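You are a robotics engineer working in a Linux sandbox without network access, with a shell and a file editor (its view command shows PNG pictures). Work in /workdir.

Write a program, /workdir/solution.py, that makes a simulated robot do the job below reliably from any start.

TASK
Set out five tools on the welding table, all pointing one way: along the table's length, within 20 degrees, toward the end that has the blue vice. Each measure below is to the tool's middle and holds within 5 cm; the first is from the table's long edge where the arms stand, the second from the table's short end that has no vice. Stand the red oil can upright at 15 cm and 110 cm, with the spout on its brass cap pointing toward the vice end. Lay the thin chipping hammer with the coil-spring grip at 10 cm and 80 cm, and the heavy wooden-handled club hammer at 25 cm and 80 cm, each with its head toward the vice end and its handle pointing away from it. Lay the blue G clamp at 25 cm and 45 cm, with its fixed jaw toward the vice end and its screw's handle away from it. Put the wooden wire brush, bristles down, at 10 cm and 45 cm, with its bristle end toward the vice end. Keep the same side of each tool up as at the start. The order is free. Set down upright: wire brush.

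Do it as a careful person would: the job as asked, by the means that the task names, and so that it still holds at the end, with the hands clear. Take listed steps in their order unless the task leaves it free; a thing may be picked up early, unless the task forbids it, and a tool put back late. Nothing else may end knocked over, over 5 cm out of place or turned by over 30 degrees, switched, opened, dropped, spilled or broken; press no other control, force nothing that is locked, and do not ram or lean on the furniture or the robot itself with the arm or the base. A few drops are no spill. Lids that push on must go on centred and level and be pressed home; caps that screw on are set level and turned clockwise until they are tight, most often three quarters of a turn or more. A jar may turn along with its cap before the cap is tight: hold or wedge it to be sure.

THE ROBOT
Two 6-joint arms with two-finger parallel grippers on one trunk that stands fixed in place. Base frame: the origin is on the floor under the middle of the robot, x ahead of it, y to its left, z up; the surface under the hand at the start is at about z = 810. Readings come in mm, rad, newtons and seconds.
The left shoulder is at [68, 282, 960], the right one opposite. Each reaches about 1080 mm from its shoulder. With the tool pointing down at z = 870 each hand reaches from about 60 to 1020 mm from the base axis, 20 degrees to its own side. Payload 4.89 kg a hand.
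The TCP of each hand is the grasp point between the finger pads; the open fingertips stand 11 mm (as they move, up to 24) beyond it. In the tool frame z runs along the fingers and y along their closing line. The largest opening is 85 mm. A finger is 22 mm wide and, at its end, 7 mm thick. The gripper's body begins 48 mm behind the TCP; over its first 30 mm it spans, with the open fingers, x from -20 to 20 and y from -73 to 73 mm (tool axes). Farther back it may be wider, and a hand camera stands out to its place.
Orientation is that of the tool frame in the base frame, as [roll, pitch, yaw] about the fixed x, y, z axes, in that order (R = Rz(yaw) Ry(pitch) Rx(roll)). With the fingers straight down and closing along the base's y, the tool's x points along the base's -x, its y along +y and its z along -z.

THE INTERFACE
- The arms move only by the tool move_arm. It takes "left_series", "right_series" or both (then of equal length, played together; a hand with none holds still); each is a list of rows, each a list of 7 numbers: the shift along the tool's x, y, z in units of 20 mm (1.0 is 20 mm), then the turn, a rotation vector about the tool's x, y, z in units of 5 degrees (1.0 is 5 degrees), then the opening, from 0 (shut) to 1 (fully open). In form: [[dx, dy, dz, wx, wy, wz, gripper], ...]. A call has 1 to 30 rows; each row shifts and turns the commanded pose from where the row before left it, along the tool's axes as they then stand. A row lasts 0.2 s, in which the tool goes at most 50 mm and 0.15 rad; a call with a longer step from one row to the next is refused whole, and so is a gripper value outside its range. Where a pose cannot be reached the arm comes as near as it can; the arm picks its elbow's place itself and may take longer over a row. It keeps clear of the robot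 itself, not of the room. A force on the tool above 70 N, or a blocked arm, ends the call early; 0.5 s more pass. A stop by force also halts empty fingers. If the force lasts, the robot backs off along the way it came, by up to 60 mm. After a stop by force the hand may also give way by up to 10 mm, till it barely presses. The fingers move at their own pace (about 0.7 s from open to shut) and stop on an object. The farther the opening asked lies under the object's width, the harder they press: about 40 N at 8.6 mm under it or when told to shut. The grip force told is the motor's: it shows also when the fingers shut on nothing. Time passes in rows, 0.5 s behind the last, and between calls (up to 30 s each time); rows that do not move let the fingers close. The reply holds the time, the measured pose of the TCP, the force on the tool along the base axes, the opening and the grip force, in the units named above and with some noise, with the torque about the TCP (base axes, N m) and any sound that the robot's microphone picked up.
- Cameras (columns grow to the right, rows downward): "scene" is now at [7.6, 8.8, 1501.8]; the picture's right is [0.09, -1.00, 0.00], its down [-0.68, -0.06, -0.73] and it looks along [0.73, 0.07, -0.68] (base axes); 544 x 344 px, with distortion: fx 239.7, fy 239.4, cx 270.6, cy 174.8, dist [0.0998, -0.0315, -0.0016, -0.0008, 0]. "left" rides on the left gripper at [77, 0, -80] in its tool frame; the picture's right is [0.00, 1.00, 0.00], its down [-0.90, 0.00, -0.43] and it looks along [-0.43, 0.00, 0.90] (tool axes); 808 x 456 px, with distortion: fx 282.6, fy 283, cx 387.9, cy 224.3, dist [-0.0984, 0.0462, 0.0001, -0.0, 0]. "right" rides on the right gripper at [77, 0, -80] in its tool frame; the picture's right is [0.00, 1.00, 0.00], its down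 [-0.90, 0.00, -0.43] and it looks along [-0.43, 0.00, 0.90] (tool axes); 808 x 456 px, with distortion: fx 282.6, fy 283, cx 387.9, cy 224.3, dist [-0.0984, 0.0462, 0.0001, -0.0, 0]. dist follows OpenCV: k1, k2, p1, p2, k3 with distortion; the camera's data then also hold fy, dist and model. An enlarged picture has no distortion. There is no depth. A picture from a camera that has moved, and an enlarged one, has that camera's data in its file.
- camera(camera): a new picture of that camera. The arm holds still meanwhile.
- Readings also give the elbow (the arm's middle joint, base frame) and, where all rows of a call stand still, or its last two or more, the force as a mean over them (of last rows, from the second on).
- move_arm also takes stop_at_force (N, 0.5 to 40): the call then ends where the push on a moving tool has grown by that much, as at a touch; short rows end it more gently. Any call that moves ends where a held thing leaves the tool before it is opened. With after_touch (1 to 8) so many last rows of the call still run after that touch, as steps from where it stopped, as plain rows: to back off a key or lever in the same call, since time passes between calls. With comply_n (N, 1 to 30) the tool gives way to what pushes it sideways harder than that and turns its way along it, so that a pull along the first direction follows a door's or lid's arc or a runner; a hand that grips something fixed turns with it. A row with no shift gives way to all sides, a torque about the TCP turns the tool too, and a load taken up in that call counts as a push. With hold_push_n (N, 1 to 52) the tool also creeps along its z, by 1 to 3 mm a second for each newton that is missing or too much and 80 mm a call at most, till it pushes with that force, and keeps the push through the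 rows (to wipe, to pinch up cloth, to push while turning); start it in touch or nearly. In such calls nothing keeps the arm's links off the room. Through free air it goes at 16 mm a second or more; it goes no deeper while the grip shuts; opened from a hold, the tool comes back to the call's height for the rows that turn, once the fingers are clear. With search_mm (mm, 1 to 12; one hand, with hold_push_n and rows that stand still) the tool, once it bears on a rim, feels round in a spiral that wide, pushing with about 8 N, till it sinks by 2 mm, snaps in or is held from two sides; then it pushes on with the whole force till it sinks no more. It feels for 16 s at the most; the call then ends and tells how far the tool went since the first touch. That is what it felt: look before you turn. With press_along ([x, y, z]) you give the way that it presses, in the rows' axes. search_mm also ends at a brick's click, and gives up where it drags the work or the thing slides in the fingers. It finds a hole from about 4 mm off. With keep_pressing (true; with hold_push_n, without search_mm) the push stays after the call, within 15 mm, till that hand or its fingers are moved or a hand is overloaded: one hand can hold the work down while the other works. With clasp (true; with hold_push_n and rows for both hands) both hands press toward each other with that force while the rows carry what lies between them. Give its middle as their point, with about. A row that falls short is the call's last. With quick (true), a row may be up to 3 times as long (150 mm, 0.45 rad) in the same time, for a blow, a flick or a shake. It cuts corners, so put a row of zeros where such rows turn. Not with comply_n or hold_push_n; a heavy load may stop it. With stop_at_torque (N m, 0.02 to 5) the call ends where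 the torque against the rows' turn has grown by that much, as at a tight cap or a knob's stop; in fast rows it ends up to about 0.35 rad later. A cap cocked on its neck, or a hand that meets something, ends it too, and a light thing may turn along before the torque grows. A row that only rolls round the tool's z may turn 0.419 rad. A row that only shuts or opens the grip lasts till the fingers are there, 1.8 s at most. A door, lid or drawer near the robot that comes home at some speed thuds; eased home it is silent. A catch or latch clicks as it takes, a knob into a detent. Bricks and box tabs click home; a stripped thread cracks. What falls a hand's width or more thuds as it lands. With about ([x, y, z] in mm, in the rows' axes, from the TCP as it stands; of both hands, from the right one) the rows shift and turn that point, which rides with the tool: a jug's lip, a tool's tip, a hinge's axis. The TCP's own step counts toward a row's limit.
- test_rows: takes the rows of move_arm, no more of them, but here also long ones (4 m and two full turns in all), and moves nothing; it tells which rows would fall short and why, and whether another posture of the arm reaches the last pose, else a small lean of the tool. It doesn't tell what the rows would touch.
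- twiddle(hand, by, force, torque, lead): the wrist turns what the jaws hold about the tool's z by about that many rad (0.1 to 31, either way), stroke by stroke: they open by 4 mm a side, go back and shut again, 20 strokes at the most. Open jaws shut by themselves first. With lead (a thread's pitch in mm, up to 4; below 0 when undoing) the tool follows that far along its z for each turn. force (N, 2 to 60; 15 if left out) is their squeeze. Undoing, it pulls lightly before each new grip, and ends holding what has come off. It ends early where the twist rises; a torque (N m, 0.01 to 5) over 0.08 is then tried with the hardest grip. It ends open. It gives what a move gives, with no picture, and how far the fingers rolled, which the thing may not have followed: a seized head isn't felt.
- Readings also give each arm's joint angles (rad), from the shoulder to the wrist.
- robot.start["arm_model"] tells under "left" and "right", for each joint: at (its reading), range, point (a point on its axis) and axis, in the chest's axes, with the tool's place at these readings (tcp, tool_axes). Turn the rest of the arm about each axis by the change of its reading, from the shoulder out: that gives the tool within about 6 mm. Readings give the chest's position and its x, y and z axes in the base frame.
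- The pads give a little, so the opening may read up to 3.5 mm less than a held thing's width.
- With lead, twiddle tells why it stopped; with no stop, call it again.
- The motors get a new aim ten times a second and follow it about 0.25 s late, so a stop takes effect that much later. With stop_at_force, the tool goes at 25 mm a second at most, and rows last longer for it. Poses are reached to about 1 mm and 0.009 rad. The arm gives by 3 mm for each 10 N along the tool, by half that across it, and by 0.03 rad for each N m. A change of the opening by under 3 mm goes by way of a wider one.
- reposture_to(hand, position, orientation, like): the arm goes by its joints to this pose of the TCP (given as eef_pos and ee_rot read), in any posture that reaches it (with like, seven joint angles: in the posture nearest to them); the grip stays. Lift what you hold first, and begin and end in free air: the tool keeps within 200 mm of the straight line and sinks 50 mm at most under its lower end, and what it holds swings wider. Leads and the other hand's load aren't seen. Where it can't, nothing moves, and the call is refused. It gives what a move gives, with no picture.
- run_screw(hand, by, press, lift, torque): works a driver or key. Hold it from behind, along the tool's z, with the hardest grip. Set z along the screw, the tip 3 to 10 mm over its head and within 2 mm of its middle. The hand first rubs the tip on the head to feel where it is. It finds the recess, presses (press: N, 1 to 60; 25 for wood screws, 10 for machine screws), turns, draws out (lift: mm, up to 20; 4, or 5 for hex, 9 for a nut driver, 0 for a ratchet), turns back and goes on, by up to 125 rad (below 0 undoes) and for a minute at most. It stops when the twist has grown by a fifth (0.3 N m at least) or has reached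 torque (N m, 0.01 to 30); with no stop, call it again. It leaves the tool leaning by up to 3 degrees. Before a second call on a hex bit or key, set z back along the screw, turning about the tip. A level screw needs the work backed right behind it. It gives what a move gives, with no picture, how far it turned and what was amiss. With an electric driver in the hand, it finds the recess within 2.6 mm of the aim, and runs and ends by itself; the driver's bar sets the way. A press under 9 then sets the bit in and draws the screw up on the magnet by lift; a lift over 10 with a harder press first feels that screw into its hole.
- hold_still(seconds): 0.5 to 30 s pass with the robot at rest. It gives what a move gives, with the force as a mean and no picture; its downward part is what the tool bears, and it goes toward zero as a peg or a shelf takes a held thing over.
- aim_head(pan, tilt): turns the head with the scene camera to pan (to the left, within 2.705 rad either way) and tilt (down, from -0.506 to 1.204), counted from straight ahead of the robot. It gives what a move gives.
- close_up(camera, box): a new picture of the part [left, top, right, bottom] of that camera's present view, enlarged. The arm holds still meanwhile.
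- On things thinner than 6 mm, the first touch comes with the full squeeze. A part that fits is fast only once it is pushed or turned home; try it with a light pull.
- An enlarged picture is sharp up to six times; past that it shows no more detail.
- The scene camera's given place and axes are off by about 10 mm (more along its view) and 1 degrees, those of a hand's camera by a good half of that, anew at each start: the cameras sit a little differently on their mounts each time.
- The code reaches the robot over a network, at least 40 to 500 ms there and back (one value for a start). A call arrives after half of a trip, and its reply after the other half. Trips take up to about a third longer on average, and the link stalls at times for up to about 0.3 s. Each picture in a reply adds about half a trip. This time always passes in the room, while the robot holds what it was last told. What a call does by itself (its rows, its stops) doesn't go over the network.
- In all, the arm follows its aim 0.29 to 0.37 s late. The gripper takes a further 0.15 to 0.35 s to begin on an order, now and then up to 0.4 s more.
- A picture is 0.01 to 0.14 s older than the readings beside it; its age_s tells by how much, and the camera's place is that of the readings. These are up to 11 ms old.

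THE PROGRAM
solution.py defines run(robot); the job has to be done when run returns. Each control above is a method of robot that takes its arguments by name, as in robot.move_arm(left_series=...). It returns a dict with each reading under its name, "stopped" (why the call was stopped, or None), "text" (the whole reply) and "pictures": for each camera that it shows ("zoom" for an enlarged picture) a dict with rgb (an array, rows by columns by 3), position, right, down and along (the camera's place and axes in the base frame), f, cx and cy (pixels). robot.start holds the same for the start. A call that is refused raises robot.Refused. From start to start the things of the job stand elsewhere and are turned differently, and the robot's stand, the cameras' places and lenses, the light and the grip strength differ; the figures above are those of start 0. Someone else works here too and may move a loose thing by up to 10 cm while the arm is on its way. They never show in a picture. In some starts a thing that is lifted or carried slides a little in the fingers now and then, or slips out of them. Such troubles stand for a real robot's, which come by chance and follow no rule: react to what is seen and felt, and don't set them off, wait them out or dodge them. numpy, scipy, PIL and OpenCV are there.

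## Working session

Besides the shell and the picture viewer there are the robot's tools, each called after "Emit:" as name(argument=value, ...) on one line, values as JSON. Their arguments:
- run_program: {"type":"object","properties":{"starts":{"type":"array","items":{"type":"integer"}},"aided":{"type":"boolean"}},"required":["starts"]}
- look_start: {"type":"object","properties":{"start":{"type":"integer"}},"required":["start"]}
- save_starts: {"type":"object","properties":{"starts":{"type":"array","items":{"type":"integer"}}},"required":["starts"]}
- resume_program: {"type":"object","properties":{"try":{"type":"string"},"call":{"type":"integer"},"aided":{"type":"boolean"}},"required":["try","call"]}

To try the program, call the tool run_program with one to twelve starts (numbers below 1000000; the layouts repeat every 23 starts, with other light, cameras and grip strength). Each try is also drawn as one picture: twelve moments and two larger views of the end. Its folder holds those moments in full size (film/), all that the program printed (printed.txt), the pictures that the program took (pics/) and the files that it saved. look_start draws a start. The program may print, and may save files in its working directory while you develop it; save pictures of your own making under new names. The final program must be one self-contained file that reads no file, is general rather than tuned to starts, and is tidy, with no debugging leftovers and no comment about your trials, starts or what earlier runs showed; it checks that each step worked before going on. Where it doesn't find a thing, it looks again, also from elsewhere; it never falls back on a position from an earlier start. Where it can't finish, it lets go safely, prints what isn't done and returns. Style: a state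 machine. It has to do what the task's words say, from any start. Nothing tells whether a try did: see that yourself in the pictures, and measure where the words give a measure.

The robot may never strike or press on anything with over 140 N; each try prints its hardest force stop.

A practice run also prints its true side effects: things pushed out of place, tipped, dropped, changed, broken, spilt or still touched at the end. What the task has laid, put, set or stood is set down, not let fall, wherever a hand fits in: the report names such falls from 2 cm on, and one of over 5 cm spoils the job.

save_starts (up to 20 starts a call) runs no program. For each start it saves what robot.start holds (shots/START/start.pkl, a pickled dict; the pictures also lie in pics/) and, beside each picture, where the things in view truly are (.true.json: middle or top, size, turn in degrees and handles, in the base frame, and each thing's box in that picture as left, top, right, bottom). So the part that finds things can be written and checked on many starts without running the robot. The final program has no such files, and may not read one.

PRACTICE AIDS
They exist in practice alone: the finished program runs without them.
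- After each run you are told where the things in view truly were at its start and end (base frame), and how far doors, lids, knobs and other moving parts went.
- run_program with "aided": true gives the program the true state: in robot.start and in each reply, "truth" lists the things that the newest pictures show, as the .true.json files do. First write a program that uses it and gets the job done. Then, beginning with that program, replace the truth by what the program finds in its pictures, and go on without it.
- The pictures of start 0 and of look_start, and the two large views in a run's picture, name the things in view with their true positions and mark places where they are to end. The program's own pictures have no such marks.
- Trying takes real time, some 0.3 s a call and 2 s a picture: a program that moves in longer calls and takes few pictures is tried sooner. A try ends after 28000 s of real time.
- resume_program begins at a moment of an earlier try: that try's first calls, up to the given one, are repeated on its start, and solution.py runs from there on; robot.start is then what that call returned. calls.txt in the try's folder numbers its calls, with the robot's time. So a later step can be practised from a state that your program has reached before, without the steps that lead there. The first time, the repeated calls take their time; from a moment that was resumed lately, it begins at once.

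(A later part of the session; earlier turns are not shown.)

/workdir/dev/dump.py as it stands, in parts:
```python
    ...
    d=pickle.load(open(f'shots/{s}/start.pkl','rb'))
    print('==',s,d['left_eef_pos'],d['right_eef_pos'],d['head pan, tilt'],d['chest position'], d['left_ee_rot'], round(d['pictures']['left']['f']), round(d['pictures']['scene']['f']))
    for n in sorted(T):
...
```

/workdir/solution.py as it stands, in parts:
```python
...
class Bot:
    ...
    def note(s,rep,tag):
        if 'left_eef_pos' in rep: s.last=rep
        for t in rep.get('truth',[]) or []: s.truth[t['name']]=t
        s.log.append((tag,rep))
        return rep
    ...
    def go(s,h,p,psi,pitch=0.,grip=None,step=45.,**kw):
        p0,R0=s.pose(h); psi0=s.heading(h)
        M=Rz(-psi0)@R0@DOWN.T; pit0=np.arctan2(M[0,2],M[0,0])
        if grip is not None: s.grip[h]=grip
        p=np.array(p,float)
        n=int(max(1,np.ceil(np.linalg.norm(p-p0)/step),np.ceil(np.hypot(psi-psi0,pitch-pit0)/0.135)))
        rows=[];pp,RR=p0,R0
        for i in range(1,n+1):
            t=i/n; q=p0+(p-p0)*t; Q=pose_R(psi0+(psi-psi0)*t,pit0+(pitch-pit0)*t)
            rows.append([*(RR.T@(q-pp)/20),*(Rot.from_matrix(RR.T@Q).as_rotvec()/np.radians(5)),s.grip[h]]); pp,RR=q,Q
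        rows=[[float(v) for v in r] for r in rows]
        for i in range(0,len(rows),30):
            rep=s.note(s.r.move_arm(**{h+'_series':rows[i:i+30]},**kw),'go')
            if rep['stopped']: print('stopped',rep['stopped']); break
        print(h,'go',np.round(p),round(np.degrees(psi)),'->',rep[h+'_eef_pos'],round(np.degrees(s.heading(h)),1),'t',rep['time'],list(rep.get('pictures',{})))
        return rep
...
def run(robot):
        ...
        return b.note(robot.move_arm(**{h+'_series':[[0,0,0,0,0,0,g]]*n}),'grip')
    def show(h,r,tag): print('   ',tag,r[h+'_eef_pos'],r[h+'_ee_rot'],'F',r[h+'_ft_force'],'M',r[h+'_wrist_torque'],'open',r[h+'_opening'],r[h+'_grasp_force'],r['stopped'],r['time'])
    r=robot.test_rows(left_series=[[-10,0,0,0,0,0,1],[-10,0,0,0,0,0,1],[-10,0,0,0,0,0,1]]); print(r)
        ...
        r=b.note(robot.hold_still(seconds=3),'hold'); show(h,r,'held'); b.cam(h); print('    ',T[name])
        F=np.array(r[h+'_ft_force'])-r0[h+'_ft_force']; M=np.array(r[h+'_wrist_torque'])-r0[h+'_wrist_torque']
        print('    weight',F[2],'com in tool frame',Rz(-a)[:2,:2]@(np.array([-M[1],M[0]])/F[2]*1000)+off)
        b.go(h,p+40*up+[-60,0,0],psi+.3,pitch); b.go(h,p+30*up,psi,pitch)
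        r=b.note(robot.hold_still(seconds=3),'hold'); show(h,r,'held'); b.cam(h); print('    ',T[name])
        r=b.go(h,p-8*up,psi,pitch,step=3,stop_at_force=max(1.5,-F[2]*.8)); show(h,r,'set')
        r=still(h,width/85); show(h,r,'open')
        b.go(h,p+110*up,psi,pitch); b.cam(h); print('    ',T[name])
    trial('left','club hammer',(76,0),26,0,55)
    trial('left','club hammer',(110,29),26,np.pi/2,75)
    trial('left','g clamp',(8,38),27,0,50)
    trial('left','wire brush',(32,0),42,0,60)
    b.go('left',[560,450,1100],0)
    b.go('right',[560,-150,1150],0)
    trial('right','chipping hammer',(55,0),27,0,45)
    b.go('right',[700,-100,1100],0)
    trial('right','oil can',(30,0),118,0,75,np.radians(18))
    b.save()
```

View /workdir/dev/m0.png

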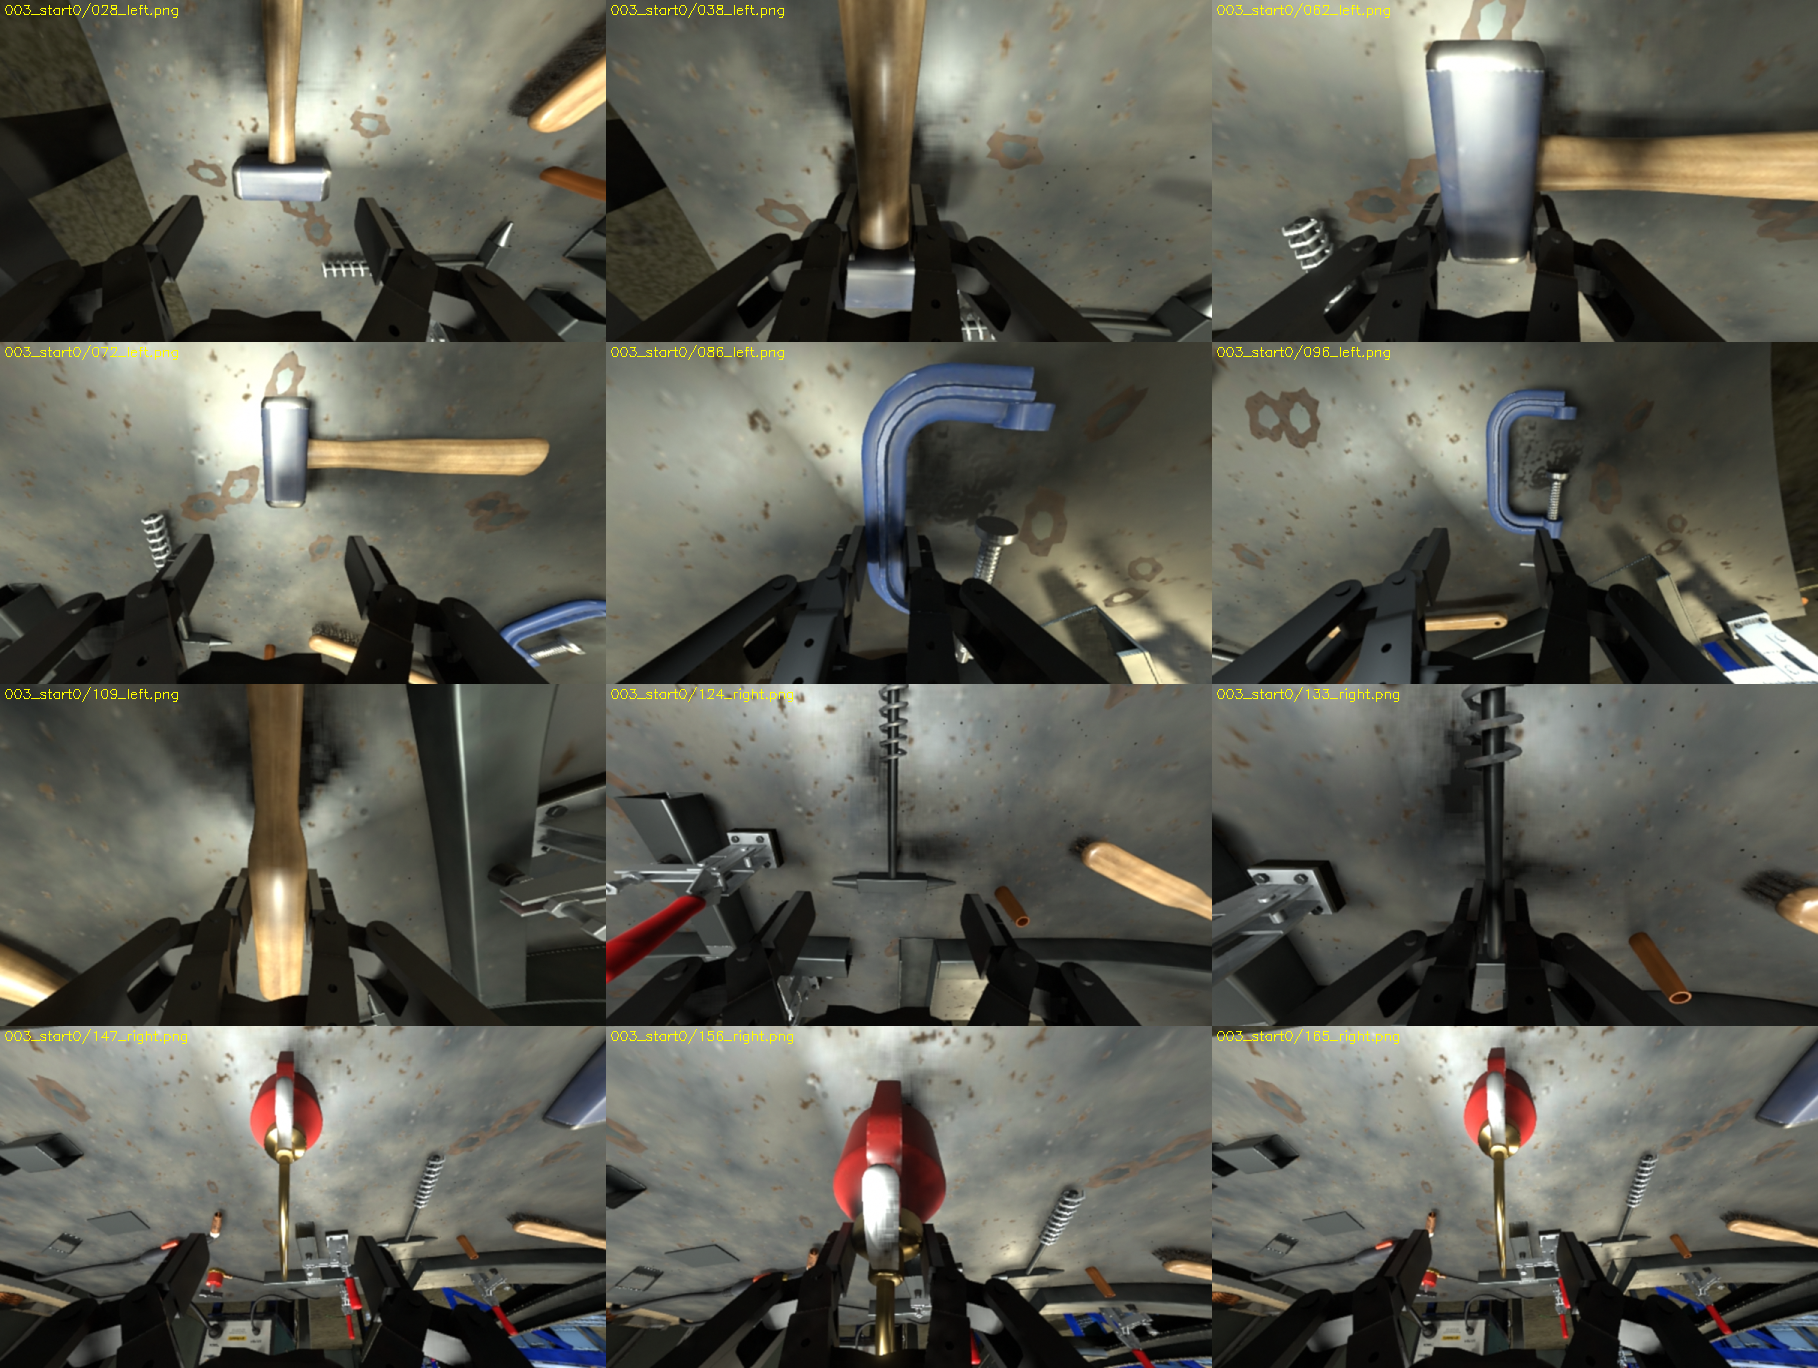

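```bash
cd /workdir; cat > dev/proto.py <<'E'
import numpy as np, pickle, cv2
from scipy.spatial.transform import Rotation as Rot
TZ=810.
DOWN=np.diag([-1.,1.,-1.])
rad=np.radians
def wrap(a): return (a+np.pi)%(2*np.pi)-np.pi
def Rof(q): return Rot.from_euler('ZYX',q[3:6]).as_matrix()@DOWN
def rot2(a): return np.array([[np.cos(a),-np.sin(a)],[np.sin(a),np.cos(a)]])
def place(pose,P):
    P=np.array(P,float); Q=P.copy(); Q[...,:2]=P[...,:2]@rot2(pose[2]).T+pose[:2]; return Q
def box(x0,x1,y0,y1,z0,z1,s=10):
    X,Y=np.meshgrid(np.linspace(x0,x1,int((x1-x0)/s)+2),np.linspace(y0,y1,int((y1-y0)/s)+2))
    return np.stack([X.ravel(),Y.ravel(),0*X.ravel()+z0,0*X.ravel()+z1],1)
def solid(*b): return np.vstack([box(*x) for x in b])
TOOLS={
 'oil can':dict(goal=(150,1100),solid=solid((-66,12,-39,39,0,135),(-93,-66,-7,7,15,130),(-20,93,-5,5,140,186)),grasp=(-30,0,118,0,rad(18)),open=75,width=40,weight=3.5,hands=['right','left']),
 'chipping hammer':dict(goal=(100,800),solid=solid((-125,-12,-12,12,0,25),(-12,100,-5,5,5,17),(100,125,-72,72,0,22)),grasp=(9,0,27,0,0),open=45,width=10,weight=4,hands=['right','left']),
 'club hammer':dict(goal=(250,800),solid=solid((-130,90,-16,16,4,32),(90,130,-47,47,0,40)),grasp=(76,0,27,0,0),open=55,width=26,weight=11,hands=['left','right']),
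 'g clamp':dict(goal=(250,450),solid=solid((-50,97,27,49,0,27),(-50,-28,-35,27,0,27),(75,97,-35,27,0,27),(-97,28,-30,-14,5,20),(-97,-88,-49,15,5,20)),grasp=(8,38,27,0,0),open=50,width=22,weight=5,hands=['left','right']),
 'wire brush':dict(goal=(100,450),solid=solid((-133,133,-15,15,0,40)),grasp=(35,0,42,0,0),open=60,width=30,weight=1.2,hands=['left','right']),
}
HAND=solid((-20,20,-73,73,45,0),(-38,38,-40,40,78,0),(-100,-40,-25,25,55,0))
class Bot:
    def __init__(s,robot):
        s.r=robot; s.last=robot.start; s.grip={'left':1.,'right':1.}; s.truth={}; s.pics=[]; s.held=None; s.head={'left':0.,'right':0.}
        s.note(robot.start,'start')
    def note(s,rep,tag):
        if 'left_eef_pos' in rep: s.last=rep
        for t in rep.get('truth',[]) or []:
            o=s.truth.get(t['name'])
            if o and t['name'] not in (s.held,'square offcut') and 'centre' in t and np.linalg.norm(np.subtract(o['centre'],t['centre']))>6:
                print('  !! MOVED',t['name'],o['centre'],o.get('yaw'),'->',t['centre'],t.get('yaw'),t.get('tilt'),'t',s.last['time'],tag,s.last['left_eef_pos'],s.last['right_eef_pos'])
            s.truth[t['name']]=t
        return rep
    def pose(s,h):
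        e=Rot.from_matrix(Rot.from_euler('xyz',s.last[h+'_ee_rot']).as_matrix()@DOWN).as_euler('ZYX')
        e[0]=s.head[h]+wrap(e[0]-s.head[h]); s.head[h]=e[0]
        return np.array([*s.last[h+'_eef_pos'],*e])
    def rows(s,h,path,step,turn):
        q0=s.pose(h); Q=[]
        for q in path:
            q=np.array(list(q)+[0]*(6-len(q)),float)
            n=int(max(1,np.ceil(np.linalg.norm((q-q0)[:3])/step),np.ceil(np.linalg.norm((q-q0)[3:])/turn)))
            Q+=[q0+(q-q0)*i/n for i in range(1,n+1)]; q0=q
        q0=s.pose(h); rows=[]
        for q in Q:
            R=Rof(q0); rows.append([float(v) for v in (*(R.T@(q-q0)[:3]/20),*(Rot.from_matrix(R.T@Rof(q)).as_rotvec()/rad(5)),s.grip[h])]); q0=q
        return rows,Q
    def reach(s,h,path):
        rows,_=s.rows(h,path,400,1.)
        r=s.r.test_rows(**{h+'_series':rows[:30]})
        if 'every row' not in r['text']: print('    unreachable',h,r['text'][:150])
        return 'every row' in r['text']
    def go(s,h,path,step=45,turn=.14,grip=None,rest=0,**kw):
        if grip is not None: s.grip[h]=grip/85
        rows,Q=s.rows(h,path,step,turn); rows+=[[0,0,0,0,0,0,s.grip[h]]]*rest; Q+=[Q[-1] if Q else s.pose(h)]*rest
        for i in range(0,len(rows),30):
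            rep=s.note(s.r.move_arm(**{h+'_series':rows[i:i+30]},**kw),'go')
            s.head[h]=Q[min(i+29,len(Q)-1)][3]
            if rep['stopped']:
                if 'as much as was asked' not in rep['stopped']: print('    stopped',rep['stopped'])
                return rep['stopped']
    def cam(s,h,tag):
        r=s.note(s.r.camera(camera=h),'cam'); p=dict(r['pictures'][h]); p['rgb']=cv2.imencode('.png',p['rgb'])[1]
        s.pics.append(dict(tag=tag,hand=h,pic=p,pose=s.pose(h),opening=s.last[h+'_opening'],truth=dict(s.truth),seen=[t['name'] for t in r['truth']],held=s.held))
    def tool(s,n):
        t=s.truth[n]; return np.array([*t['centre'][:2],wrap(rad(t['yaw']+(180 if n=='oil can' else 0)))])
SURVEY={'left':[(470,480,1190,0),(470,250,1190,0),(640,130,1170,rad(70)),(760,200,1170,0),(760,330,1170,0),(760,470,1170,0),(620,560,1170,rad(-70))],
        'right':[(470,-380,1190,0),(470,-130,1190,0),(640,-30,1170,rad(-70)),(760,-80,1170,0),(760,-210,1170,0),(740,-340,1170,0),(600,-480,1170,rad(70))]}
PARK={'left':(440,600,1150,0),'right':(440,-600,1150,0)}
CELL=5.;X0,Y0=100.,-900.
def stamp(H,P):
    i=((P[:,0]-X0)/CELL).astype(int).clip(0,H.shape[0]-1); j=((P[:,1]-Y0)/CELL).astype(int).clip(0,H.shape[1]-1); np.maximum.at(H,(i,j),P[:,3])
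def look(H,P): return H[((P[...,0]-X0)/CELL).astype(int).clip(0,H.shape[0]-1),((P[...,1]-Y0)/CELL).astype(int).clip(0,H.shape[1]-1)]
def run(robot):
    b=Bot(robot)
    try: main(b)
    finally: pickle.dump(b.pics,open('pics.pkl','wb'))
def main(b):
    for h in ('right','left'):
        q=b.pose(h); b.go(h,[(*q[:2],1150,0),PARK[h]])
    for h in ('right','left'):
        for q in SURVEY[h]: b.go(h,[q],rest=1); b.cam(h,'survey')
        b.go(h,[PARK[h]])
    c=b.truth['welding table']['top']; ex,ey=c[0]-400,c[1]+920
    static=np.zeros((260,380),np.float32)
    for u0,u1,v0,v1,z in [(369,569,990,1030,40),(405,455,890,1020,75),(420,440,920,945,170),(570,610,246,1150,40),(590,700,905,955,170),(590,700,535,585,170),(480,500,640,660,53),(300,400,1170,1600,40),(85,215,75,205,10),(100,140,1330,1510,40)]:
        stamp(static,box(ex+u0,ex+u1,ey-v1,ey-v0,0,z,4))
    def heights(skip,margin):
        H=static.copy()
        for n,T in TOOLS.items():
            if n!=skip: stamp(H,place(b.tool(n),T['solid']))
        k=int(margin/CELL)*2+1
        return cv2.dilate(H,cv2.getStructuringElement(cv2.MORPH_ELLIPSE,(k,k)))
    goal={n:np.array([ex+T['goal'][0],ey-T['goal'][1],-np.pi/2]) for n,T in TOOLS.items()}
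    def done(n):
        p=b.tool(n); return np.abs(p[:2]-goal[n][:2]).max()<25 and abs(wrap(p[2]-goal[n][2]))<rad(10)
    def body(n,flip):
        T=TOOLS[n]; g=T['grasp']; Hd=place((g[0],g[1],g[3]+flip*np.pi),HAND); Hd[:,2]+=g[2]
        return np.vstack([T['solid'],Hd])
    def free(n,pose,margin=15):
        B=place(pose,TOOLS[n]['solid']); return (look(heights(n,margin),B)<=B[:,2]).all()
    def hand_pose(n,pose,flip,up=0):
        g=TOOLS[n]['grasp']; p=place(pose,g[:3])
        return np.array([p[0],p[1],TZ+g[2]+up,pose[2]+g[3]+flip*np.pi,-g[4]*(-1)**flip,0])
    def carry_path(n,a,z,flip):
        H=heights(n,20); B=body(n,flip); best=None; t=np.linspace(0,1,13)[:,None]
        for dx in np.arange(50,451,80):
            for fy in (-.3,0,.5,1,1.3):
                for fa in (0,.5,1):
                    v=np.array([ex+dx,a[1]+fy*(z[1]-a[1]),a[2]+fa*(z[2]-a[2])])
                    P=np.vstack([a+(v-a)*t,(v+(z-v)*t)[1:]])
                    need=np.array([(look(H,place(p,B))-B[:,2]).max() for p in P]).clip(0)
                    cost=need[3:].max()+need.mean()+.05*(np.linalg.norm((v-a)[:2])+np.linalg.norm((v-z)[:2]))
                    if best is None or cost<best[0]: best=cost,v,need
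        return best[1],min(best[2].max(),200)+25
    def transfer(n,dest):
        T=TOOLS[n]; a=b.tool(n); opts=[]
        for k,h in enumerate(T['hands']):
            for flip in (0,1):
                aa=a.copy(); aa[2]+=wrap(a[2]+T['grasp'][3]+flip*np.pi)-(a[2]+T['grasp'][3]+flip*np.pi)
                for w in (-1,0,1):
                    zz=dest.copy(); zz[2]=aa[2]+wrap(dest[2]-aa[2])+2*np.pi*w
                    h0,h1=hand_pose(n,aa,flip)[3],hand_pose(n,zz,flip)[3]
                    if abs(h1)<rad(170): opts.append((k*1.+abs(h0)+.3*abs(h1)+.3*abs(h1-h0),h,flip,aa,zz))
        for _,h,flip,a,z in sorted(opts,key=lambda o:o[0]):
            via,lift=carry_path(n,a,z,flip)
            for hov in (100,70):
                if b.reach(h,[hand_pose(n,a,flip,hov),hand_pose(n,a,flip),hand_pose(n,a,flip,lift),hand_pose(n,via,flip,lift),hand_pose(n,z,flip,lift),hand_pose(n,z,flip)]): break
            else: continue
            break
        else: print('no plan',n); return
        print(n,'from',np.round(a[:2]),round(np.degrees(a[2])),'to',np.round(z[:2]),h,flip,'lift',lift,'t',b.last['time'])
        o='left' if h=='right' else 'right'
        q=b.pose(o)
        if np.linalg.norm(q[:3]-PARK[o][:3])>20: b.go(o,[(*q[:2],max(q[2],1060),q[3]),PARK[o]])
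        hv=hand_pose(n,a,flip,hov); q=b.pose(h)
        top=max(1060,hv[2]); pre=hv.copy(); pre[2]=top; 
        d=pre[:2]-(60,420 if h=='left' else -420); L=np.linalg.norm(d); pre[:2]-=d/L*max(0,L-720)
        b.go(h,[(*q[:2],q[2]),] and [pre],rest=1,grip=85); b.cam(h,'pre '+n)
        if np.linalg.norm(b.tool(n)[:2]-a[:2])>8: return
        b.go(h,[hv],rest=1); b.cam(h,'hover '+n)
        if np.linalg.norm(b.tool(n)[:2]-a[:2])>8: return
        b.go(h,[hand_pose(n,a,flip,45)],grip=T['open'])
        st=b.go(h,[hand_pose(n,a,flip)],step=5,stop_at_force=8)
        if st: print('   touch in descent',b.pose(h)); b.go(h,[hv]); return
        b.held=n
        b.go(h,[],grip=0,rest=1)
        print('    shut',b.last[h+'_opening'],b.last[h+'_grasp_force'])
        def rel(tag):
            t=b.truth[n]; q=b.pose(h); d=np.subtract(t['centre'],q[:3]); print('    ',tag,'t',b.last['time'],'tcp',np.round(q[:3]),'rel',np.round([*(rot2(-q[3])@d[:2]),d[2]]),round(np.degrees(wrap(rad(t['yaw'])-q[3]))),'tilt',t['tilt'],'open',b.last[h+'_opening'],'Fz',b.last[h+'_ft_force'][2],t['centre'])
        rel('gripped')
        st=b.go(h,[hand_pose(n,a,flip,lift)],step=15); rel('lifted')
        if not st and b.last[h+'_opening']>4: st=b.go(h,[hand_pose(n,via,flip,lift),hand_pose(n,z,flip,lift)],step=25,turn=.1); rel('carried')
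        if not st and b.last[h+'_opening']>4:
            b.cam(h,'held '+n)
            st=b.go(h,[hand_pose(n,z,flip,20)],step=15)
        if st or b.last[h+'_opening']<4:
            print('  !! LOST',n,st); b.go(h,[],rest=4); rel('lost'); b.held=None; q=b.pose(h); q[2]+=60; b.go(h,[q],grip=85); b.cam(h,'lost '+n); return
        st=b.go(h,[hand_pose(n,z,flip,-10)],step=4,stop_at_force=max(2.5,T['weight']*.8)); rel('set')
        b.go(h,[],grip=T['open'],rest=1); b.held=None
        b.go(h,[hand_pose(n,z,flip,100)],step=25); b.go(h,[],grip=85,rest=1); b.cam(h,'after '+n)
        q=b.pose(h); q[2]=max(q[2],1060); b.go(h,[q])
    for it in range(14):
        todo=[n for n in TOOLS if not done(n)]
        if not todo: break
        ready=[n for n in todo if free(n,goal[n])]
        if ready: transfer(ready[0],goal[ready[0]]); continue
        print('deadlock',todo); best=None
        for n in todo:
            others=np.zeros_like(static)
            for m in todo:
                if m!=n: stamp(others,place(goal[m],TOOLS[m]['solid']))
            others=cv2.dilate(others,np.ones((11,11)))
            if not look(others,place(b.tool(n),TOOLS[n]['solid'])).any(): continue
            H=np.maximum(heights(n,30),others)
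            for u in range(100,450,25):
                for v in range(250,1200,25):
                    for an in (-np.pi/2,b.tool(n)[2]):
                        p=np.array([ex+u,ey-v,an])
                        if not look(H,place(p,TOOLS[n]['solid'])).any():
                            cst=np.linalg.norm(p[:2]-b.tool(n)[:2])
                            if best is None or cst<best[0]: best=cst,n,p
        transfer(best[1],best[2])
    for h in ('right','left'):
        q=b.pose(h); b.go(h,[(*q[:2],max(q[2],1060),q[3]),SURVEY[h][1]],rest=1); b.cam(h,'final'); b.go(h,[PARK[h]])
    print('END',{n:(np.round(b.tool(n)[:2]-goal[n][:2]).tolist(),round(np.degrees(wrap(b.tool(n)[2]-goal[n][2]))),b.truth[n]['tilt']) for n in TOOLS})
E
cp dev/proto.py solution.py
```

```text
(no output)
```

Emit:
run_program(starts=[0,1], aided=true)

```text
start 0: the program ran to its end; ended at 242 s after 170 calls; force stops 0; side effects: none; picture: runs/004_start0/film.png
truly, at the start (base frame, mm): oil can middle [577.0, -285.0, 903.0], turned 169.0 degrees; welding table top [830.0, -200.0, 810.0], turned -90.0 degrees; chipping hammer middle [785.0, -68.0, 822.0], turned 0.0 degrees; club hammer middle [610.0, 185.0, 830.0], turned -91.0 degrees; g clamp middle [835.0, 491.0, 823.0], turned 145.0 degrees; wire brush middle [900.0, 250.0, 830.0], turned -115.0 degrees; cotton rag middle [580.0, 580.0, 813.0]; stem beam clamp lever middle [860.0, -213.0, 918.0], turned to 0.0 degrees (shut 0.0, open 60.0); stem beam clamp arm middle [860.0, -275.0, 869.0], turned to 0.0 degrees (shut -2.0, open 82.0)
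truly, at the end (base frame, mm): oil can middle [580.0, -384.0, 903.0], turned 91.0 degrees; welding table top [830.0, -200.0, 810.0], turned -90.0 degrees; chipping hammer middle [532.0, -80.0, 822.0], turned -90.0 degrees; club hammer middle [680.0, -81.0, 830.0], turned -90.0 degrees; g clamp middle [680.0, 268.0, 823.0], turned -90.0 degrees; wire brush middle [531.0, 269.0, 830.0], turned -90.0 degrees; square offcut middle [550.0, -650.0, 830.0], turned -90.0 degrees; cotton rag middle [580.0, 580.0, 813.0]; square offcut middle [550.0, -750.0, 830.0], turned -90.0 degrees
truly, parts that move: stem beam clamp lever turns from 0 (shut) to 60 (open) degrees: 0 at the start, 0 to 0 on the way, 0 at the end; stem beam clamp arm turns from -2 (shut) to 82 (open) degrees: 0 at the start, 0 to 0 on the way, 0 at the end; head beam clamp arm turns from -2 (shut) to 82 (open) degrees: 0 at the start, 0 to 0 on the way, 0 at the end; head beam clamp lever turns from 0 (shut) to 60 (open) degrees: 0 at the start, 0 to 0 on the way, 0 at the end; torch trigger slides from 0 (shut) to 5 (open) mm: -0 at the start, -0 to -0 on the way, -0 at the end; earth clamp magnet switch turns from 0 (shut) to 90 (open) degrees: 0 at the start, 0 to 0 on the way, 0 at the end; square end beam clamp arm turns from -2 (shut) to 82 (open) degrees: 0 at the start, 0 to 0 on the way, 0 at the end; square end beam clamp lever turns from 0 (shut) to 60 (open) degrees: 0 at the start, 0 to 0 on the way, 0 at the end
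arm would meet the other arm; short by 118.0 mm and 0.0 rad; no clear posture reaches the last pose f
club hammer from [610. 185.] -91 to [680. -80.] right 1 lift 25.0 t 128.3
    shut 26.4 39.7
     gripped t 142.4 tcp [609. 109. 837.] rel [76.  0. -7.] 180 tilt 0 open 26.4 Fz -0.3 [610.0, 185.0, 830.0]
     lifted t 143.5 tcp [609. 109. 863.] rel [76.  0. -7.] 180 tilt 0 open 26.4 Fz -10.0 [610.0, 185.0, 856.0]
     carried t 146.8 tcp [ 679. -154.  863.] rel [76.  0. -6.] 180 tilt 0 open 26.4 Fz -9.8 [679.0, -78.0, 857.0]
     set t 150.2 tcp [ 680. -157.  837.] rel [76.  0. -7.] -180 tilt 0 open 26.4 Fz -7.8 [680.0, -81.0, 830.0]
g clamp from [835. 491.] -215 to [680. 270.] left 1 lift 25.0 t 156.6
    shut 21.8 39.6
     gripped t 171.3 tcp [809. 464. 837.] rel [  6.  39. -14.] 180 tilt 0 open 21.8 Fz 0.3 [836.0, 492.0, 823.0]
     lifted t 172.5 tcp [807. 465. 861.] rel [  6.  38. -13.] -180 tilt 1 open 21.8 Fz -4.9 [834.0, 493.0, 848.0]
     carried t 179.0 tcp [719. 261. 863.] rel [  6.  39. -14.] 180 tilt 1 open 21.8 Fz -5.9 [680.0, 267.0, 849.0]
     set t 182.2 tcp [719. 262. 837.] rel [  6.  38. -13.] 180 tilt 0 open 21.8 Fz -4.5 [681.0, 268.0, 824.0]
wire brush from [900. 250.] -115 to [530. 270.] left 1 lift 52.0 t 188.3
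  !! MOVED wire brush [900.0, 250.0, 830.0] -115.0 -> [820.0, 220.0, 830.0] -111.0 0 t 194.4 go [884.2, 219.6, 897.3] [439.0, -599.7, 1150.8]
    shut 0.2 31.9
     gripped t 198.9 tcp [886. 218. 850.] rel [-26.  61. -20.] -176 tilt 0 open 0.2 Fz -0.5 [820.0, 220.0, 830.0]
     lifted t 200.4 tcp [885. 220. 904.] rel [-27.  59. -74.] -176 tilt 0 open 0.2 Fz 0.9 [820.0, 220.0, 830.0]
  !! LOST wire brush None
     lost t 201.9 tcp [885. 220. 904.] rel [-27.  59. -74.] -176 tilt 0 open 0.2 Fz -0.5 [820.0, 220.0, 830.0]
wire brush from [820. 220.] -111 to [530. 270.] left 1 lift 52.0 t 203.7
    shut 30.0 39.8
     gripped t 213.8 tcp [808. 188. 852.] rel [ 34.  -1. -22.] 180 tilt 0 open 30.0 Fz 0.3 [820.0, 220.0, 830.0]
     lifted t 215.3 tcp [807. 188. 903.] rel [ 34.   0. -21.] -180 tilt 0 open 30.0 Fz -1.6 [819.0, 220.0, 882.0]
     carried t 219.0 tcp [532. 235. 903.] rel [ 34.   0. -22.] -180 tilt 0 open 30.0 Fz -0.9 [532.0, 269.0, 881.0]
     set t 222.8 tcp [531. 235. 852.] rel [ 34.  -0. -22.] 180 tilt 0 open 30.0 Fz 0.2 [531.0, 269.0, 830.0]
END {'oil can': ([0.0, -4.0], 1, 0), 'chipping hammer': ([2.0, 0.0], 0, 1), 'club hammer': ([0.0, -1.0], 0, 0), 'g clamp': ([0.0, -2.0], 0, 0), 'wire brush': ([1.0, -1.0], 0, 0)}

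start 1: the program ran to its end; ended at 238 s after 131 calls; force stops 0; side effects: none; picture: runs/004_start1/film.png
truly, at the start (base frame, mm): oil can middle [778.0, -323.0, 903.0], turned -6.0 degrees; welding table top [780.0, -150.0, 810.0], turned -90.0 degrees; chipping hammer middle [745.0, -59.0, 822.0], turned -159.0 degrees; club hammer middle [660.0, 130.0, 830.0], turned 0.0 degrees; g clamp middle [792.0, 678.0, 823.0], turned -172.0 degrees; wire brush middle [850.0, 300.0, 830.0], turned -115.0 degrees; stem beam clamp lever middle [810.0, -163.0, 918.0], turned to 0.0 degrees (shut 0.0, open 60.0); cotton rag middle [530.0, 630.0, 813.0]; stem beam clamp arm middle [810.0, -225.0, 869.0], turned to 0.0 degrees (shut -2.0, open 82.0); spattered gas nozzle middle [702.0, -412.0, 827.0], turned -120.0 degrees; clamped stem beam middle [849.0, -240.0, 830.0], turned 0.0 degrees
truly, at the end (base frame, mm): oil can middle [530.0, -331.0, 903.0], turned 89.0 degrees; welding table top [780.0, -150.0, 810.0], turned -90.0 degrees; chipping hammer middle [483.0, -31.0, 822.0], turned -90.0 degrees; club hammer middle [631.0, -30.0, 830.0], turned -90.0 degrees; g clamp middle [630.0, 321.0, 823.0], turned -90.0 degrees; wire brush middle [479.0, 317.0, 830.0], turned -90.0 degrees; square offcut middle [500.0, -600.0, 830.0], turned -90.0 degrees; square offcut middle [500.0, -700.0, 830.0], turned -90.0 degrees; cotton rag middle [530.0, 630.0, 813.0]; thick plate middle [500.0, -850.0, 815.0], turned -90.0 degrees; test plate middle [690.0, -650.0, 812.0], turned -86.0 degrees
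truly, parts that move: stem beam clamp lever turns from 0 (shut) to 60 (open) degrees: 0 at the start, 0 to 0 on the way, 0 at the end; stem beam clamp arm turns from -2 (shut) to 82 (open) degrees: 0 at the start, 0 to 0 on the way, 0 at the end; head beam clamp arm turns from -2 (shut) to 82 (open) degrees: 0 at the start, 0 to 0 on the way, 0 at the end; head beam clamp lever turns from 0 (shut) to 60 (open) degrees: 0 at the start, 0 to 0 on the way, 0 at the end; earth clamp magnet switch turns from 0 (shut) to 90 (open) degrees: 0 at the start, 0 to 0 on the way, 0 at the end; torch trigger slides from 0 (shut) to 5 (open) mm: -0 at the start, -0 to -0 on the way, -0 at the end; square end beam clamp arm turns from -2 (shut) to 82 (open) degrees: 0 at the start, 0 to 0 on the way, 0 at the end; square end beam clamp lever turns from 0 (shut) to 60 (open) degrees: 0 at the start, 0 to 0 on the way, 0 at the end
 -62.0, 822.0]
     lifted t 101.5 tcp [737. -62. 864.] rel [  9.  -2. -14.] 180 tilt 1 open 9.8 Fz -4.4 [746.0, -61.0, 850.0]
     carried t 107.1 tcp [481. -39. 866.] rel [  9.  -3. -18.] -180 tilt 3 open 9.9 Fz -3.8 [484.0, -30.0, 847.0]
     set t 111.3 tcp [480. -40. 841.] rel [ 10.  -2. -18.] -180 tilt 2 open 9.9 Fz -4.4 [482.0, -30.0, 823.0]
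    unreachable left left hand would fall short: row 7, 8 (row 7: the arm would meet the other arm; short by 77.0 mm and 0.0 rad; no clear posture reaches the last pose fr
    unreachable left left hand would fall short: row 7, 8 (row 7: the arm would meet the other arm; short by 79.0 mm and 0.0 rad; no clear posture reaches the last pose fr
club hammer from [660. 130.] 0 to [630. -30.] right 0 lift 65.0 t 119.0
    shut 26.6 24.8
     gripped t 134.9 tcp [738. 130. 837.] rel [-78.  -0.  -7.] 0 tilt 0 open 26.6 Fz 0.7 [660.0, 130.0, 830.0]
     lifted t 137.0 tcp [736. 130. 900.] rel [-77.  -0.  -7.] 0 tilt 0 open 26.6 Fz -11.3 [659.0, 130.0, 893.0]
     carried t 142.0 tcp [ 629. -105.  905.] rel [-77.  -0.  -7.] 0 tilt 1 open 26.6 Fz -11.1 [628.0, -28.0, 898.0]
     set t 147.1 tcp [ 632. -108.  837.] rel [-78.  -1.  -7.] 0 tilt 0 open 26.6 Fz -8.4 [631.0, -30.0, 830.0]
g clamp from [792. 678.] -172 to [630. 320.] left 1 lift 25.0 t 154.8
    shut 21.6 24.7
     gripped t 172.1 tcp [788. 639. 838.] rel [ 10.  38. -15.] 180 tilt 0 open 21.6 Fz 0.2 [792.0, 678.0, 823.0]
     lifted t 173.6 tcp [788. 639. 861.] rel [ 10.  38. -14.] -180 tilt 0 open 21.6 Fz -5.2 [793.0, 678.0, 847.0]
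     carried t 179.3 tcp [671. 313. 862.] rel [ 10.  39. -14.] -180 tilt 0 open 21.6 Fz -4.6 [632.0, 323.0, 848.0]
     set t 183.5 tcp [668. 311. 838.] rel [ 10.  38. -15.] 180 tilt 0 open 21.6 Fz -3.9 [630.0, 321.0, 823.0]
wire brush from [850. 300.] -115 to [480. 320.] left 1 lift 52.0 t 191.3
    shut 29.9 24.9
     gripped t 203.9 tcp [836. 271. 850.] rel [ 32.  -0. -20.] 180 tilt 0 open 29.9 Fz -0.4 [850.0, 300.0, 830.0]
     lifted t 205.7 tcp [834. 267. 905.] rel [ 32.   0. -21.] 180 tilt 0 open 29.9 Fz -0.8 [847.0, 296.0, 884.0]
     carried t 210.9 tcp [483. 288. 904.] rel [ 33.  -0. -20.] -180 tilt 0 open 29.9 Fz -1.0 [484.0, 320.0, 884.0]
     set t 215.7 tcp [479. 285. 851.] rel [ 32.  -0. -21.] 180 tilt 0 open 29.9 Fz 0.7 [479.0, 317.0, 830.0]
END {'oil can': ([0.0, -1.0], -1, 0), 'chipping hammer': ([3.0, -1.0], 0, 1), 'club hammer': ([1.0, 0.0], 0, 0), 'g clamp': ([0.0, 1.0], 0, 0), 'wire brush': ([-1.0, -3.0], 0, 0)}
```

```bash
cd /workdir; ls runs; cat runs/00[45]*/printed.txt | cut -c1-260
```

```text
002_start0
003_start0
004_start0
004_start1
oil can from [ 577. -285.] -11 to [ 580. -380.] right 0 lift 25.0 t 44.7
    shut 40.0 38.2
     gripped t 55.9 tcp [ 546. -279.  928.] rel [ 32.   0. -25.] -179 tilt 0 open 40.0 Fz 0.2 [577.0, -285.0, 903.0]
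     lifted t 57.8 tcp [ 547. -280.  952.] rel [ 35.   1. -49.] -179 tilt 0 open 17.5 Fz -0.1 [582.0, -285.0, 903.0]
     carried t 62.8 tcp [ 580. -349.  953.] rel [ 34.   1. -49.] -179 tilt 0 open 17.5 Fz -0.5 [581.0, -383.0, 904.0]
     set t 65.0 tcp [ 581. -350.  952.] rel [ 34.   0. -49.] -179 tilt 0 open 17.5 Fz 0.0 [581.0, -384.0, 903.0]
chipping hammer from [785. -68.] 0 to [530. -80.] right 0 lift 25.0 t 71.3
    shut 9.6 40.3
     gripped t 83.0 tcp [793. -67. 836.] rel [ -8.   3. -14.] 0 tilt 1 open 9.6 Fz 1.6 [785.0, -64.0, 822.0]
     lifted t 84.1 tcp [795. -69. 862.] rel [ -8.   3. -15.] 0 tilt 1 open 9.6 Fz -3.7 [787.0, -66.0, 847.0]
    stopped stopped in row 10 (right hand): the held thing left the tool; the commanded pose is now the measured one
     carried t 86.7 tcp [631. -76. 860.] rel [ 57.  33. -38.] 10 tilt 1 open 0.1 Fz -0.8 [694.0, -56.0, 822.0]
  !! LOST chipping hammer stopped in row 10 (right hand): the held thing left the tool; the commanded pose is now the measured one
     lost t 88.2 tcp [631. -76. 862.] rel [ 57.  33. -40.] 10 tilt 1 open 0.1 Fz -1.0 [694.0, -56.0, 822.0]
chipping hammer from [694. -56.] -3 to [530. -80.] right 0 lift 25.0 t 90.2
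    shut 9.8 39.9
     gripped t 99.5 tcp [705. -57. 838.] rel [-11.   2. -16.] 0 tilt 1 open 9.8 Fz -1.0 [694.0, -54.0, 822.0]
     lifted t 100.7 tcp [703. -57. 862.] rel [-11.   7. -40.] -2 tilt 1 open 0.0 Fz 0.1 [693.0, -49.0, 822.0]
  !! LOST chipping hammer None
    stopped stopped in row 2 (right hand): the held thing left the tool; the commanded pose is now the measured one
     lost t 101.6 tcp [703. -57. 862.] rel [-11.   8. -40.] -2 tilt 1 open 0.0 Fz 0.3 [693.0, -49.0, 822.0]
chipping hammer from [693. -49.] -5 to [530. -80.] right 0 lift 25.0 t 102.9
    shut 10.2 39.5
     gripped t 113.2 tcp [703. -50. 836.] rel [-10.   2. -14.] 0 tilt 1 open 10.2 Fz -1.4 [693.0, -47.0, 822.0]
     lifted t 114.4 tcp [702. -50. 862.] rel [-10.   2. -15.] 0 tilt 2 open 10.2 Fz -3.4 [692.0, -47.0, 847.0]
     carried t 118.7 tcp [530. -89. 862.] rel [-10.   3. -14.] 0 tilt 2 open 9.6 Fz -4.1 [533.0, -79.0, 848.0]
     set t 122.0 tcp [529. -89. 836.] rel [ -9.   3. -14.] 0 tilt 1 open 9.6 Fz -3.0 [532.0, -80.0, 822.0]
    unreachable left left hand would fall short: row 6, 7 (row 6: the arm would meet the other arm; short by 118.0 mm and 0.0 rad; no clear posture reaches the last pose f
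    unreachable left left hand would fall short: row 6, 7 (row 6: the arm would meet the other arm; short by 118.0 mm and 0.0 rad; no clear posture reaches the last pose f
    unreachable left left hand would fall short: row 6, 7 (row 6: the arm would meet the other arm; short by 118.0 mm and 0.0 rad; no clear posture reaches the last pose f
    unreachable left left hand would fall short: row 6, 7 (row 6: the arm would meet the other arm; short by 118.0 mm and 0.0 rad; no clear posture reaches the last pose f
club hammer from [610. 185.] -91 to [680. -80.] right 1 lift 25.0 t 128.3
    shut 26.4 39.7
     gripped t 142.4 tcp [609. 109. 837.] rel [76.  0. -7.] 180 tilt 0 open 26.4 Fz -0.3 [610.0, 185.0, 830.0]
     lifted t 143.5 tcp [609. 109. 863.] rel [76.  0. -7.] 180 tilt 0 open 26.4 Fz -10.0 [610.0, 185.0, 856.0]
     carried t 146.8 tcp [ 679. -154.  863.] rel [76.  0. -6.] 180 tilt 0 open 26.4 Fz -9.8 [679.0, -78.0, 857.0]
     set t 150.2 tcp [ 680. -157.  837.] rel [76.  0. -7.] -180 tilt 0 open 26.4 Fz -7.8 [680.0, -81.0, 830.0]
g clamp from [835. 491.] -215 to [680. 270.] left 1 lift 25.0 t 156.6
    shut 21.8 39.6
     gripped t 171.3 tcp [809. 464. 837.] rel [  6.  39. -14.] 180 tilt 0 open 21.8 Fz 0.3 [836.0, 492.0, 823.0]
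     lifted t 172.5 tcp [807. 465. 861.] rel [  6.  38. -13.] -180 tilt 1 open 21.8 Fz -4.9 [834.0, 493.0, 848.0]
     carried t 179.0 tcp [719. 261. 863.] rel [  6.  39. -14.] 180 tilt 1 open 21.8 Fz -5.9 [680.0, 267.0, 849.0]
     set t 182.2 tcp [719. 262. 837.] rel [  6.  38. -13.] 180 tilt 0 open 21.8 Fz -4.5 [681.0, 268.0, 824.0]
wire brush from [900. 250.] -115 to [530. 270.] left 1 lift 52.0 t 188.3
  !! MOVED wire brush [900.0, 250.0, 830.0] -115.0 -> [820.0, 220.0, 830.0] -111.0 0 t 194.4 go [884.2, 219.6, 897.3] [439.0, -599.7, 1150.8]
    shut 0.2 31.9
     gripped t 198.9 tcp [886. 218. 850.] rel [-26.  61. -20.] -176 tilt 0 open 0.2 Fz -0.5 [820.0, 220.0, 830.0]
     lifted t 200.4 tcp [885. 220. 904.] rel [-27.  59. -74.] -176 tilt 0 open 0.2 Fz 0.9 [820.0, 220.0, 830.0]
  !! LOST wire brush None
     lost t 201.9 tcp [885. 220. 904.] rel [-27.  59. -74.] -176 tilt 0 open 0.2 Fz -0.5 [820.0, 220.0, 830.0]
wire brush from [820. 220.] -111 to [530. 270.] left 1 lift 52.0 t 203.7
    shut 30.0 39.8
     gripped t 213.8 tcp [808. 188. 852.] rel [ 34.  -1. -22.] 180 tilt 0 open 30.0 Fz 0.3 [820.0, 220.0, 830.0]
     lifted t 215.3 tcp [807. 188. 903.] rel [ 34.   0. -21.] -180 tilt 0 open 30.0 Fz -1.6 [819.0, 220.0, 882.0]
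     carried t 219.0 tcp [532. 235. 903.] rel [ 34.   0. -22.] -180 tilt 0 open 30.0 Fz -0.9 [532.0, 269.0, 881.0]
     set t 222.8 tcp [531. 235. 852.] rel [ 34.  -0. -22.] 180 tilt 0 open 30.0 Fz 0.2 [531.0, 269.0, 830.0]
END {'oil can': ([0.0, -4.0], 1, 0), 'chipping hammer': ([2.0, 0.0], 0, 1), 'club hammer': ([0.0, -1.0], 0, 0), 'g clamp': ([0.0, -2.0], 0, 0), 'wire brush': ([1.0, -1.0], 0, 0)}
oil can from [ 778. -323.] -186 to [ 530. -330.] right 1 lift 25.0 t 55.6
    shut 40.0 25.1
     gripped t 68.9 tcp [ 808. -323.  927.] rel [-30.   1. -24.] 0 tilt 0 open 40.0 Fz 2.9 [778.0, -319.0, 903.0]
     lifted t 70.3 tcp [ 808. -326.  952.] rel [-30.   0. -24.] 0 tilt 0 open 40.0 Fz -3.7 [778.0, -323.0, 928.0]
     carried t 75.7 tcp [ 531. -302.  953.] rel [-30.   0. -24.] 0 tilt 0 open 40.0 Fz -3.1 [531.0, -332.0, 929.0]
     set t 80.0 tcp [ 531. -301.  927.] rel [-30.  -0. -24.] -1 tilt 0 open 40.0 Fz -2.0 [531.0, -331.0, 903.0]
chipping hammer from [745. -59.] -159 to [480. -30.] right 1 lift 28.0 t 87.1
    shut 9.8 24.6
     gripped t 100.1 tcp [736. -63. 837.] rel [  9.  -2. -15.] 180 tilt 1 open 9.8 Fz 0.7 [746.0, -62.0, 822.0]
     lifted t 101.5 tcp [737. -62. 864.] rel [  9.  -2. -14.] 180 tilt 1 open 9.8 Fz -4.4 [746.0, -61.0, 850.0]
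     carried t 107.1 tcp [481. -39. 866.] rel [  9.  -3. -18.] -180 tilt 3 open 9.9 Fz -3.8 [484.0, -30.0, 847.0]
     set t 111.3 tcp [480. -40. 841.] rel [ 10.  -2. -18.] -180 tilt 2 open 9.9 Fz -4.4 [482.0, -30.0, 823.0]
    unreachable left left hand would fall short: row 7, 8 (row 7: the arm would meet the other arm; short by 77.0 mm and 0.0 rad; no clear posture reaches the last pose fr
    unreachable left left hand would fall short: row 7, 8 (row 7: the arm would meet the other arm; short by 79.0 mm and 0.0 rad; no clear posture reaches the last pose fr
club hammer from [660. 130.] 0 to [630. -30.] right 0 lift 65.0 t 119.0
    shut 26.6 24.8
     gripped t 134.9 tcp [738. 130. 837.] rel [-78.  -0.  -7.] 0 tilt 0 open 26.6 Fz 0.7 [660.0, 130.0, 830.0]
     lifted t 137.0 tcp [736. 130. 900.] rel [-77.  -0.  -7.] 0 tilt 0 open 26.6 Fz -11.3 [659.0, 130.0, 893.0]
     carried t 142.0 tcp [ 629. -105.  905.] rel [-77.  -0.  -7.] 0 tilt 1 open 26.6 Fz -11.1 [628.0, -28.0, 898.0]
     set t 147.1 tcp [ 632. -108.  837.] rel [-78.  -1.  -7.] 0 tilt 0 open 26.6 Fz -8.4 [631.0, -30.0, 830.0]
g clamp from [792. 678.] -172 to [630. 320.] left 1 lift 25.0 t 154.8
    shut 21.6 24.7
     gripped t 172.1 tcp [788. 639. 838.] rel [ 10.  38. -15.] 180 tilt 0 open 21.6 Fz 0.2 [792.0, 678.0, 823.0]
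     lifted t 173.6 tcp [788. 639. 861.] rel [ 10.  38. -14.] -180 tilt 0 open 21.6 Fz -5.2 [793.0, 678.0, 847.0]
     carried t 179.3 tcp [671. 313. 862.] rel [ 10.  39. -14.] -180 tilt 0 open 21.6 Fz -4.6 [632.0, 323.0, 848.0]
     set t 183.5 tcp [668. 311. 838.] rel [ 10.  38. -15.] 180 tilt 0 open 21.6 Fz -3.9 [630.0, 321.0, 823.0]
wire brush from [850. 300.] -115 to [480. 320.] left 1 lift 52.0 t 191.3
    shut 29.9 24.9
     gripped t 203.9 tcp [836. 271. 850.] rel [ 32.  -0. -20.] 180 tilt 0 open 29.9 Fz -0.4 [850.0, 300.0, 830.0]
     lifted t 205.7 tcp [834. 267. 905.] rel [ 32.   0. -21.] 180 tilt 0 open 29.9 Fz -0.8 [847.0, 296.0, 884.0]
     carried t 210.9 tcp [483. 288. 904.] rel [ 33.  -0. -20.] -180 tilt 0 open 29.9 Fz -1.0 [484.0, 320.0, 884.0]
     set t 215.7 tcp [479. 285. 851.] rel [ 32.  -0. -21.] 180 tilt 0 open 29.9 Fz 0.7 [479.0, 317.0, 830.0]
END {'oil can': ([0.0, -1.0], -1, 0), 'chipping hammer': ([3.0, -1.0], 0, 1), 'club hammer': ([1.0, 0.0], 0, 0), 'g clamp': ([0.0, 1.0], 0, 0), 'wire brush': ([-1.0, -3.0], 0, 0)}
```

```bash
cd /workdir; python3 - <<'E'
s=open('dev/proto.py').read()
s=s.replace("TZ=810.","TZ=810.\nLOG=[]\ndef print(*a): LOG.append(' '.join(str(x) for x in a))")
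s=s.replace("finally: pickle.dump(b.pics,open('pics.pkl','wb'))","finally: pickle.dump(b.pics,open('pics.pkl','wb')); open('log.txt','w').write('\\n'.join(LOG)+'\\n')")
old=s[s.index("        o='left' if h=='right' else 'right'\n"):s.index("        hv=hand_pose")]
s=s.replace(old,"")
s=s.replace("            via,lift=carry_path(n,a,z,flip)\n","            via,lift=carry_path(n,a,z,flip)\n"+''.join('    '+l+'\n' for l in old.splitlines()))
s=s.replace("""        b.go(h,[hand_pose(n,a,flip,45)],grip=T['open'])
        st=b.go(h,[hand_pose(n,a,flip)],step=5,stop_at_force=8)
        if st: print('   touch in descent',b.pose(h)); b.go(h,[hv]); return
""","""        b.go(h,[hand_pose(n,a,flip,45)],grip=T['open'],rest=1); b.cam(h,'low '+n)
        if np.linalg.norm(b.tool(n)[:2]-a[:2])>8: b.go(h,[hv]); return
        st=b.go(h,[hand_pose(n,a,flip)],step=5,stop_at_force=8)
        if st: print('   touch in descent',b.pose(h)); b.go(h,[hv]); return
        b.cam(h,'down '+n)
        if np.linalg.norm(b.tool(n)[:2]-a[:2])>8: b.go(h,[hv]); return
""")
s=s.replace("b.last[h+'_opening']>4","abs(b.last[h+'_opening']-T['width'])<6").replace("b.last[h+'_opening']<4","abs(b.last[h+'_opening']-T['width'])>=6")
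s=s.replace("b.go(h,[],rest=4); rel('lost'); b.held=None; q=b.pose(h); q[2]+=60; b.go(h,[q],grip=85); b.cam(h,'lost '+n); return","b.go(h,[],rest=4); rel('lost'); b.go(h,[],grip=T['open'],rest=1); rel('opened'); b.held=None; q=b.pose(h); q[2]+=60; b.go(h,[q]); b.cam(h,'lost '+n); return")
s=s.replace("for it in range(14)","for it in range(16)")
s=s.replace("            if b.truth[n]['tilt']>20","")
s=s.replace("        todo=[n for n in TOOLS if not done(n)]","        todo=[n for n in TOOLS if not done(n) and b.truth[n]['tilt']<20]")
open('dev/proto.py','w').write(s)
E
cp dev/proto.py solution.py
```

```text
(no output)
```

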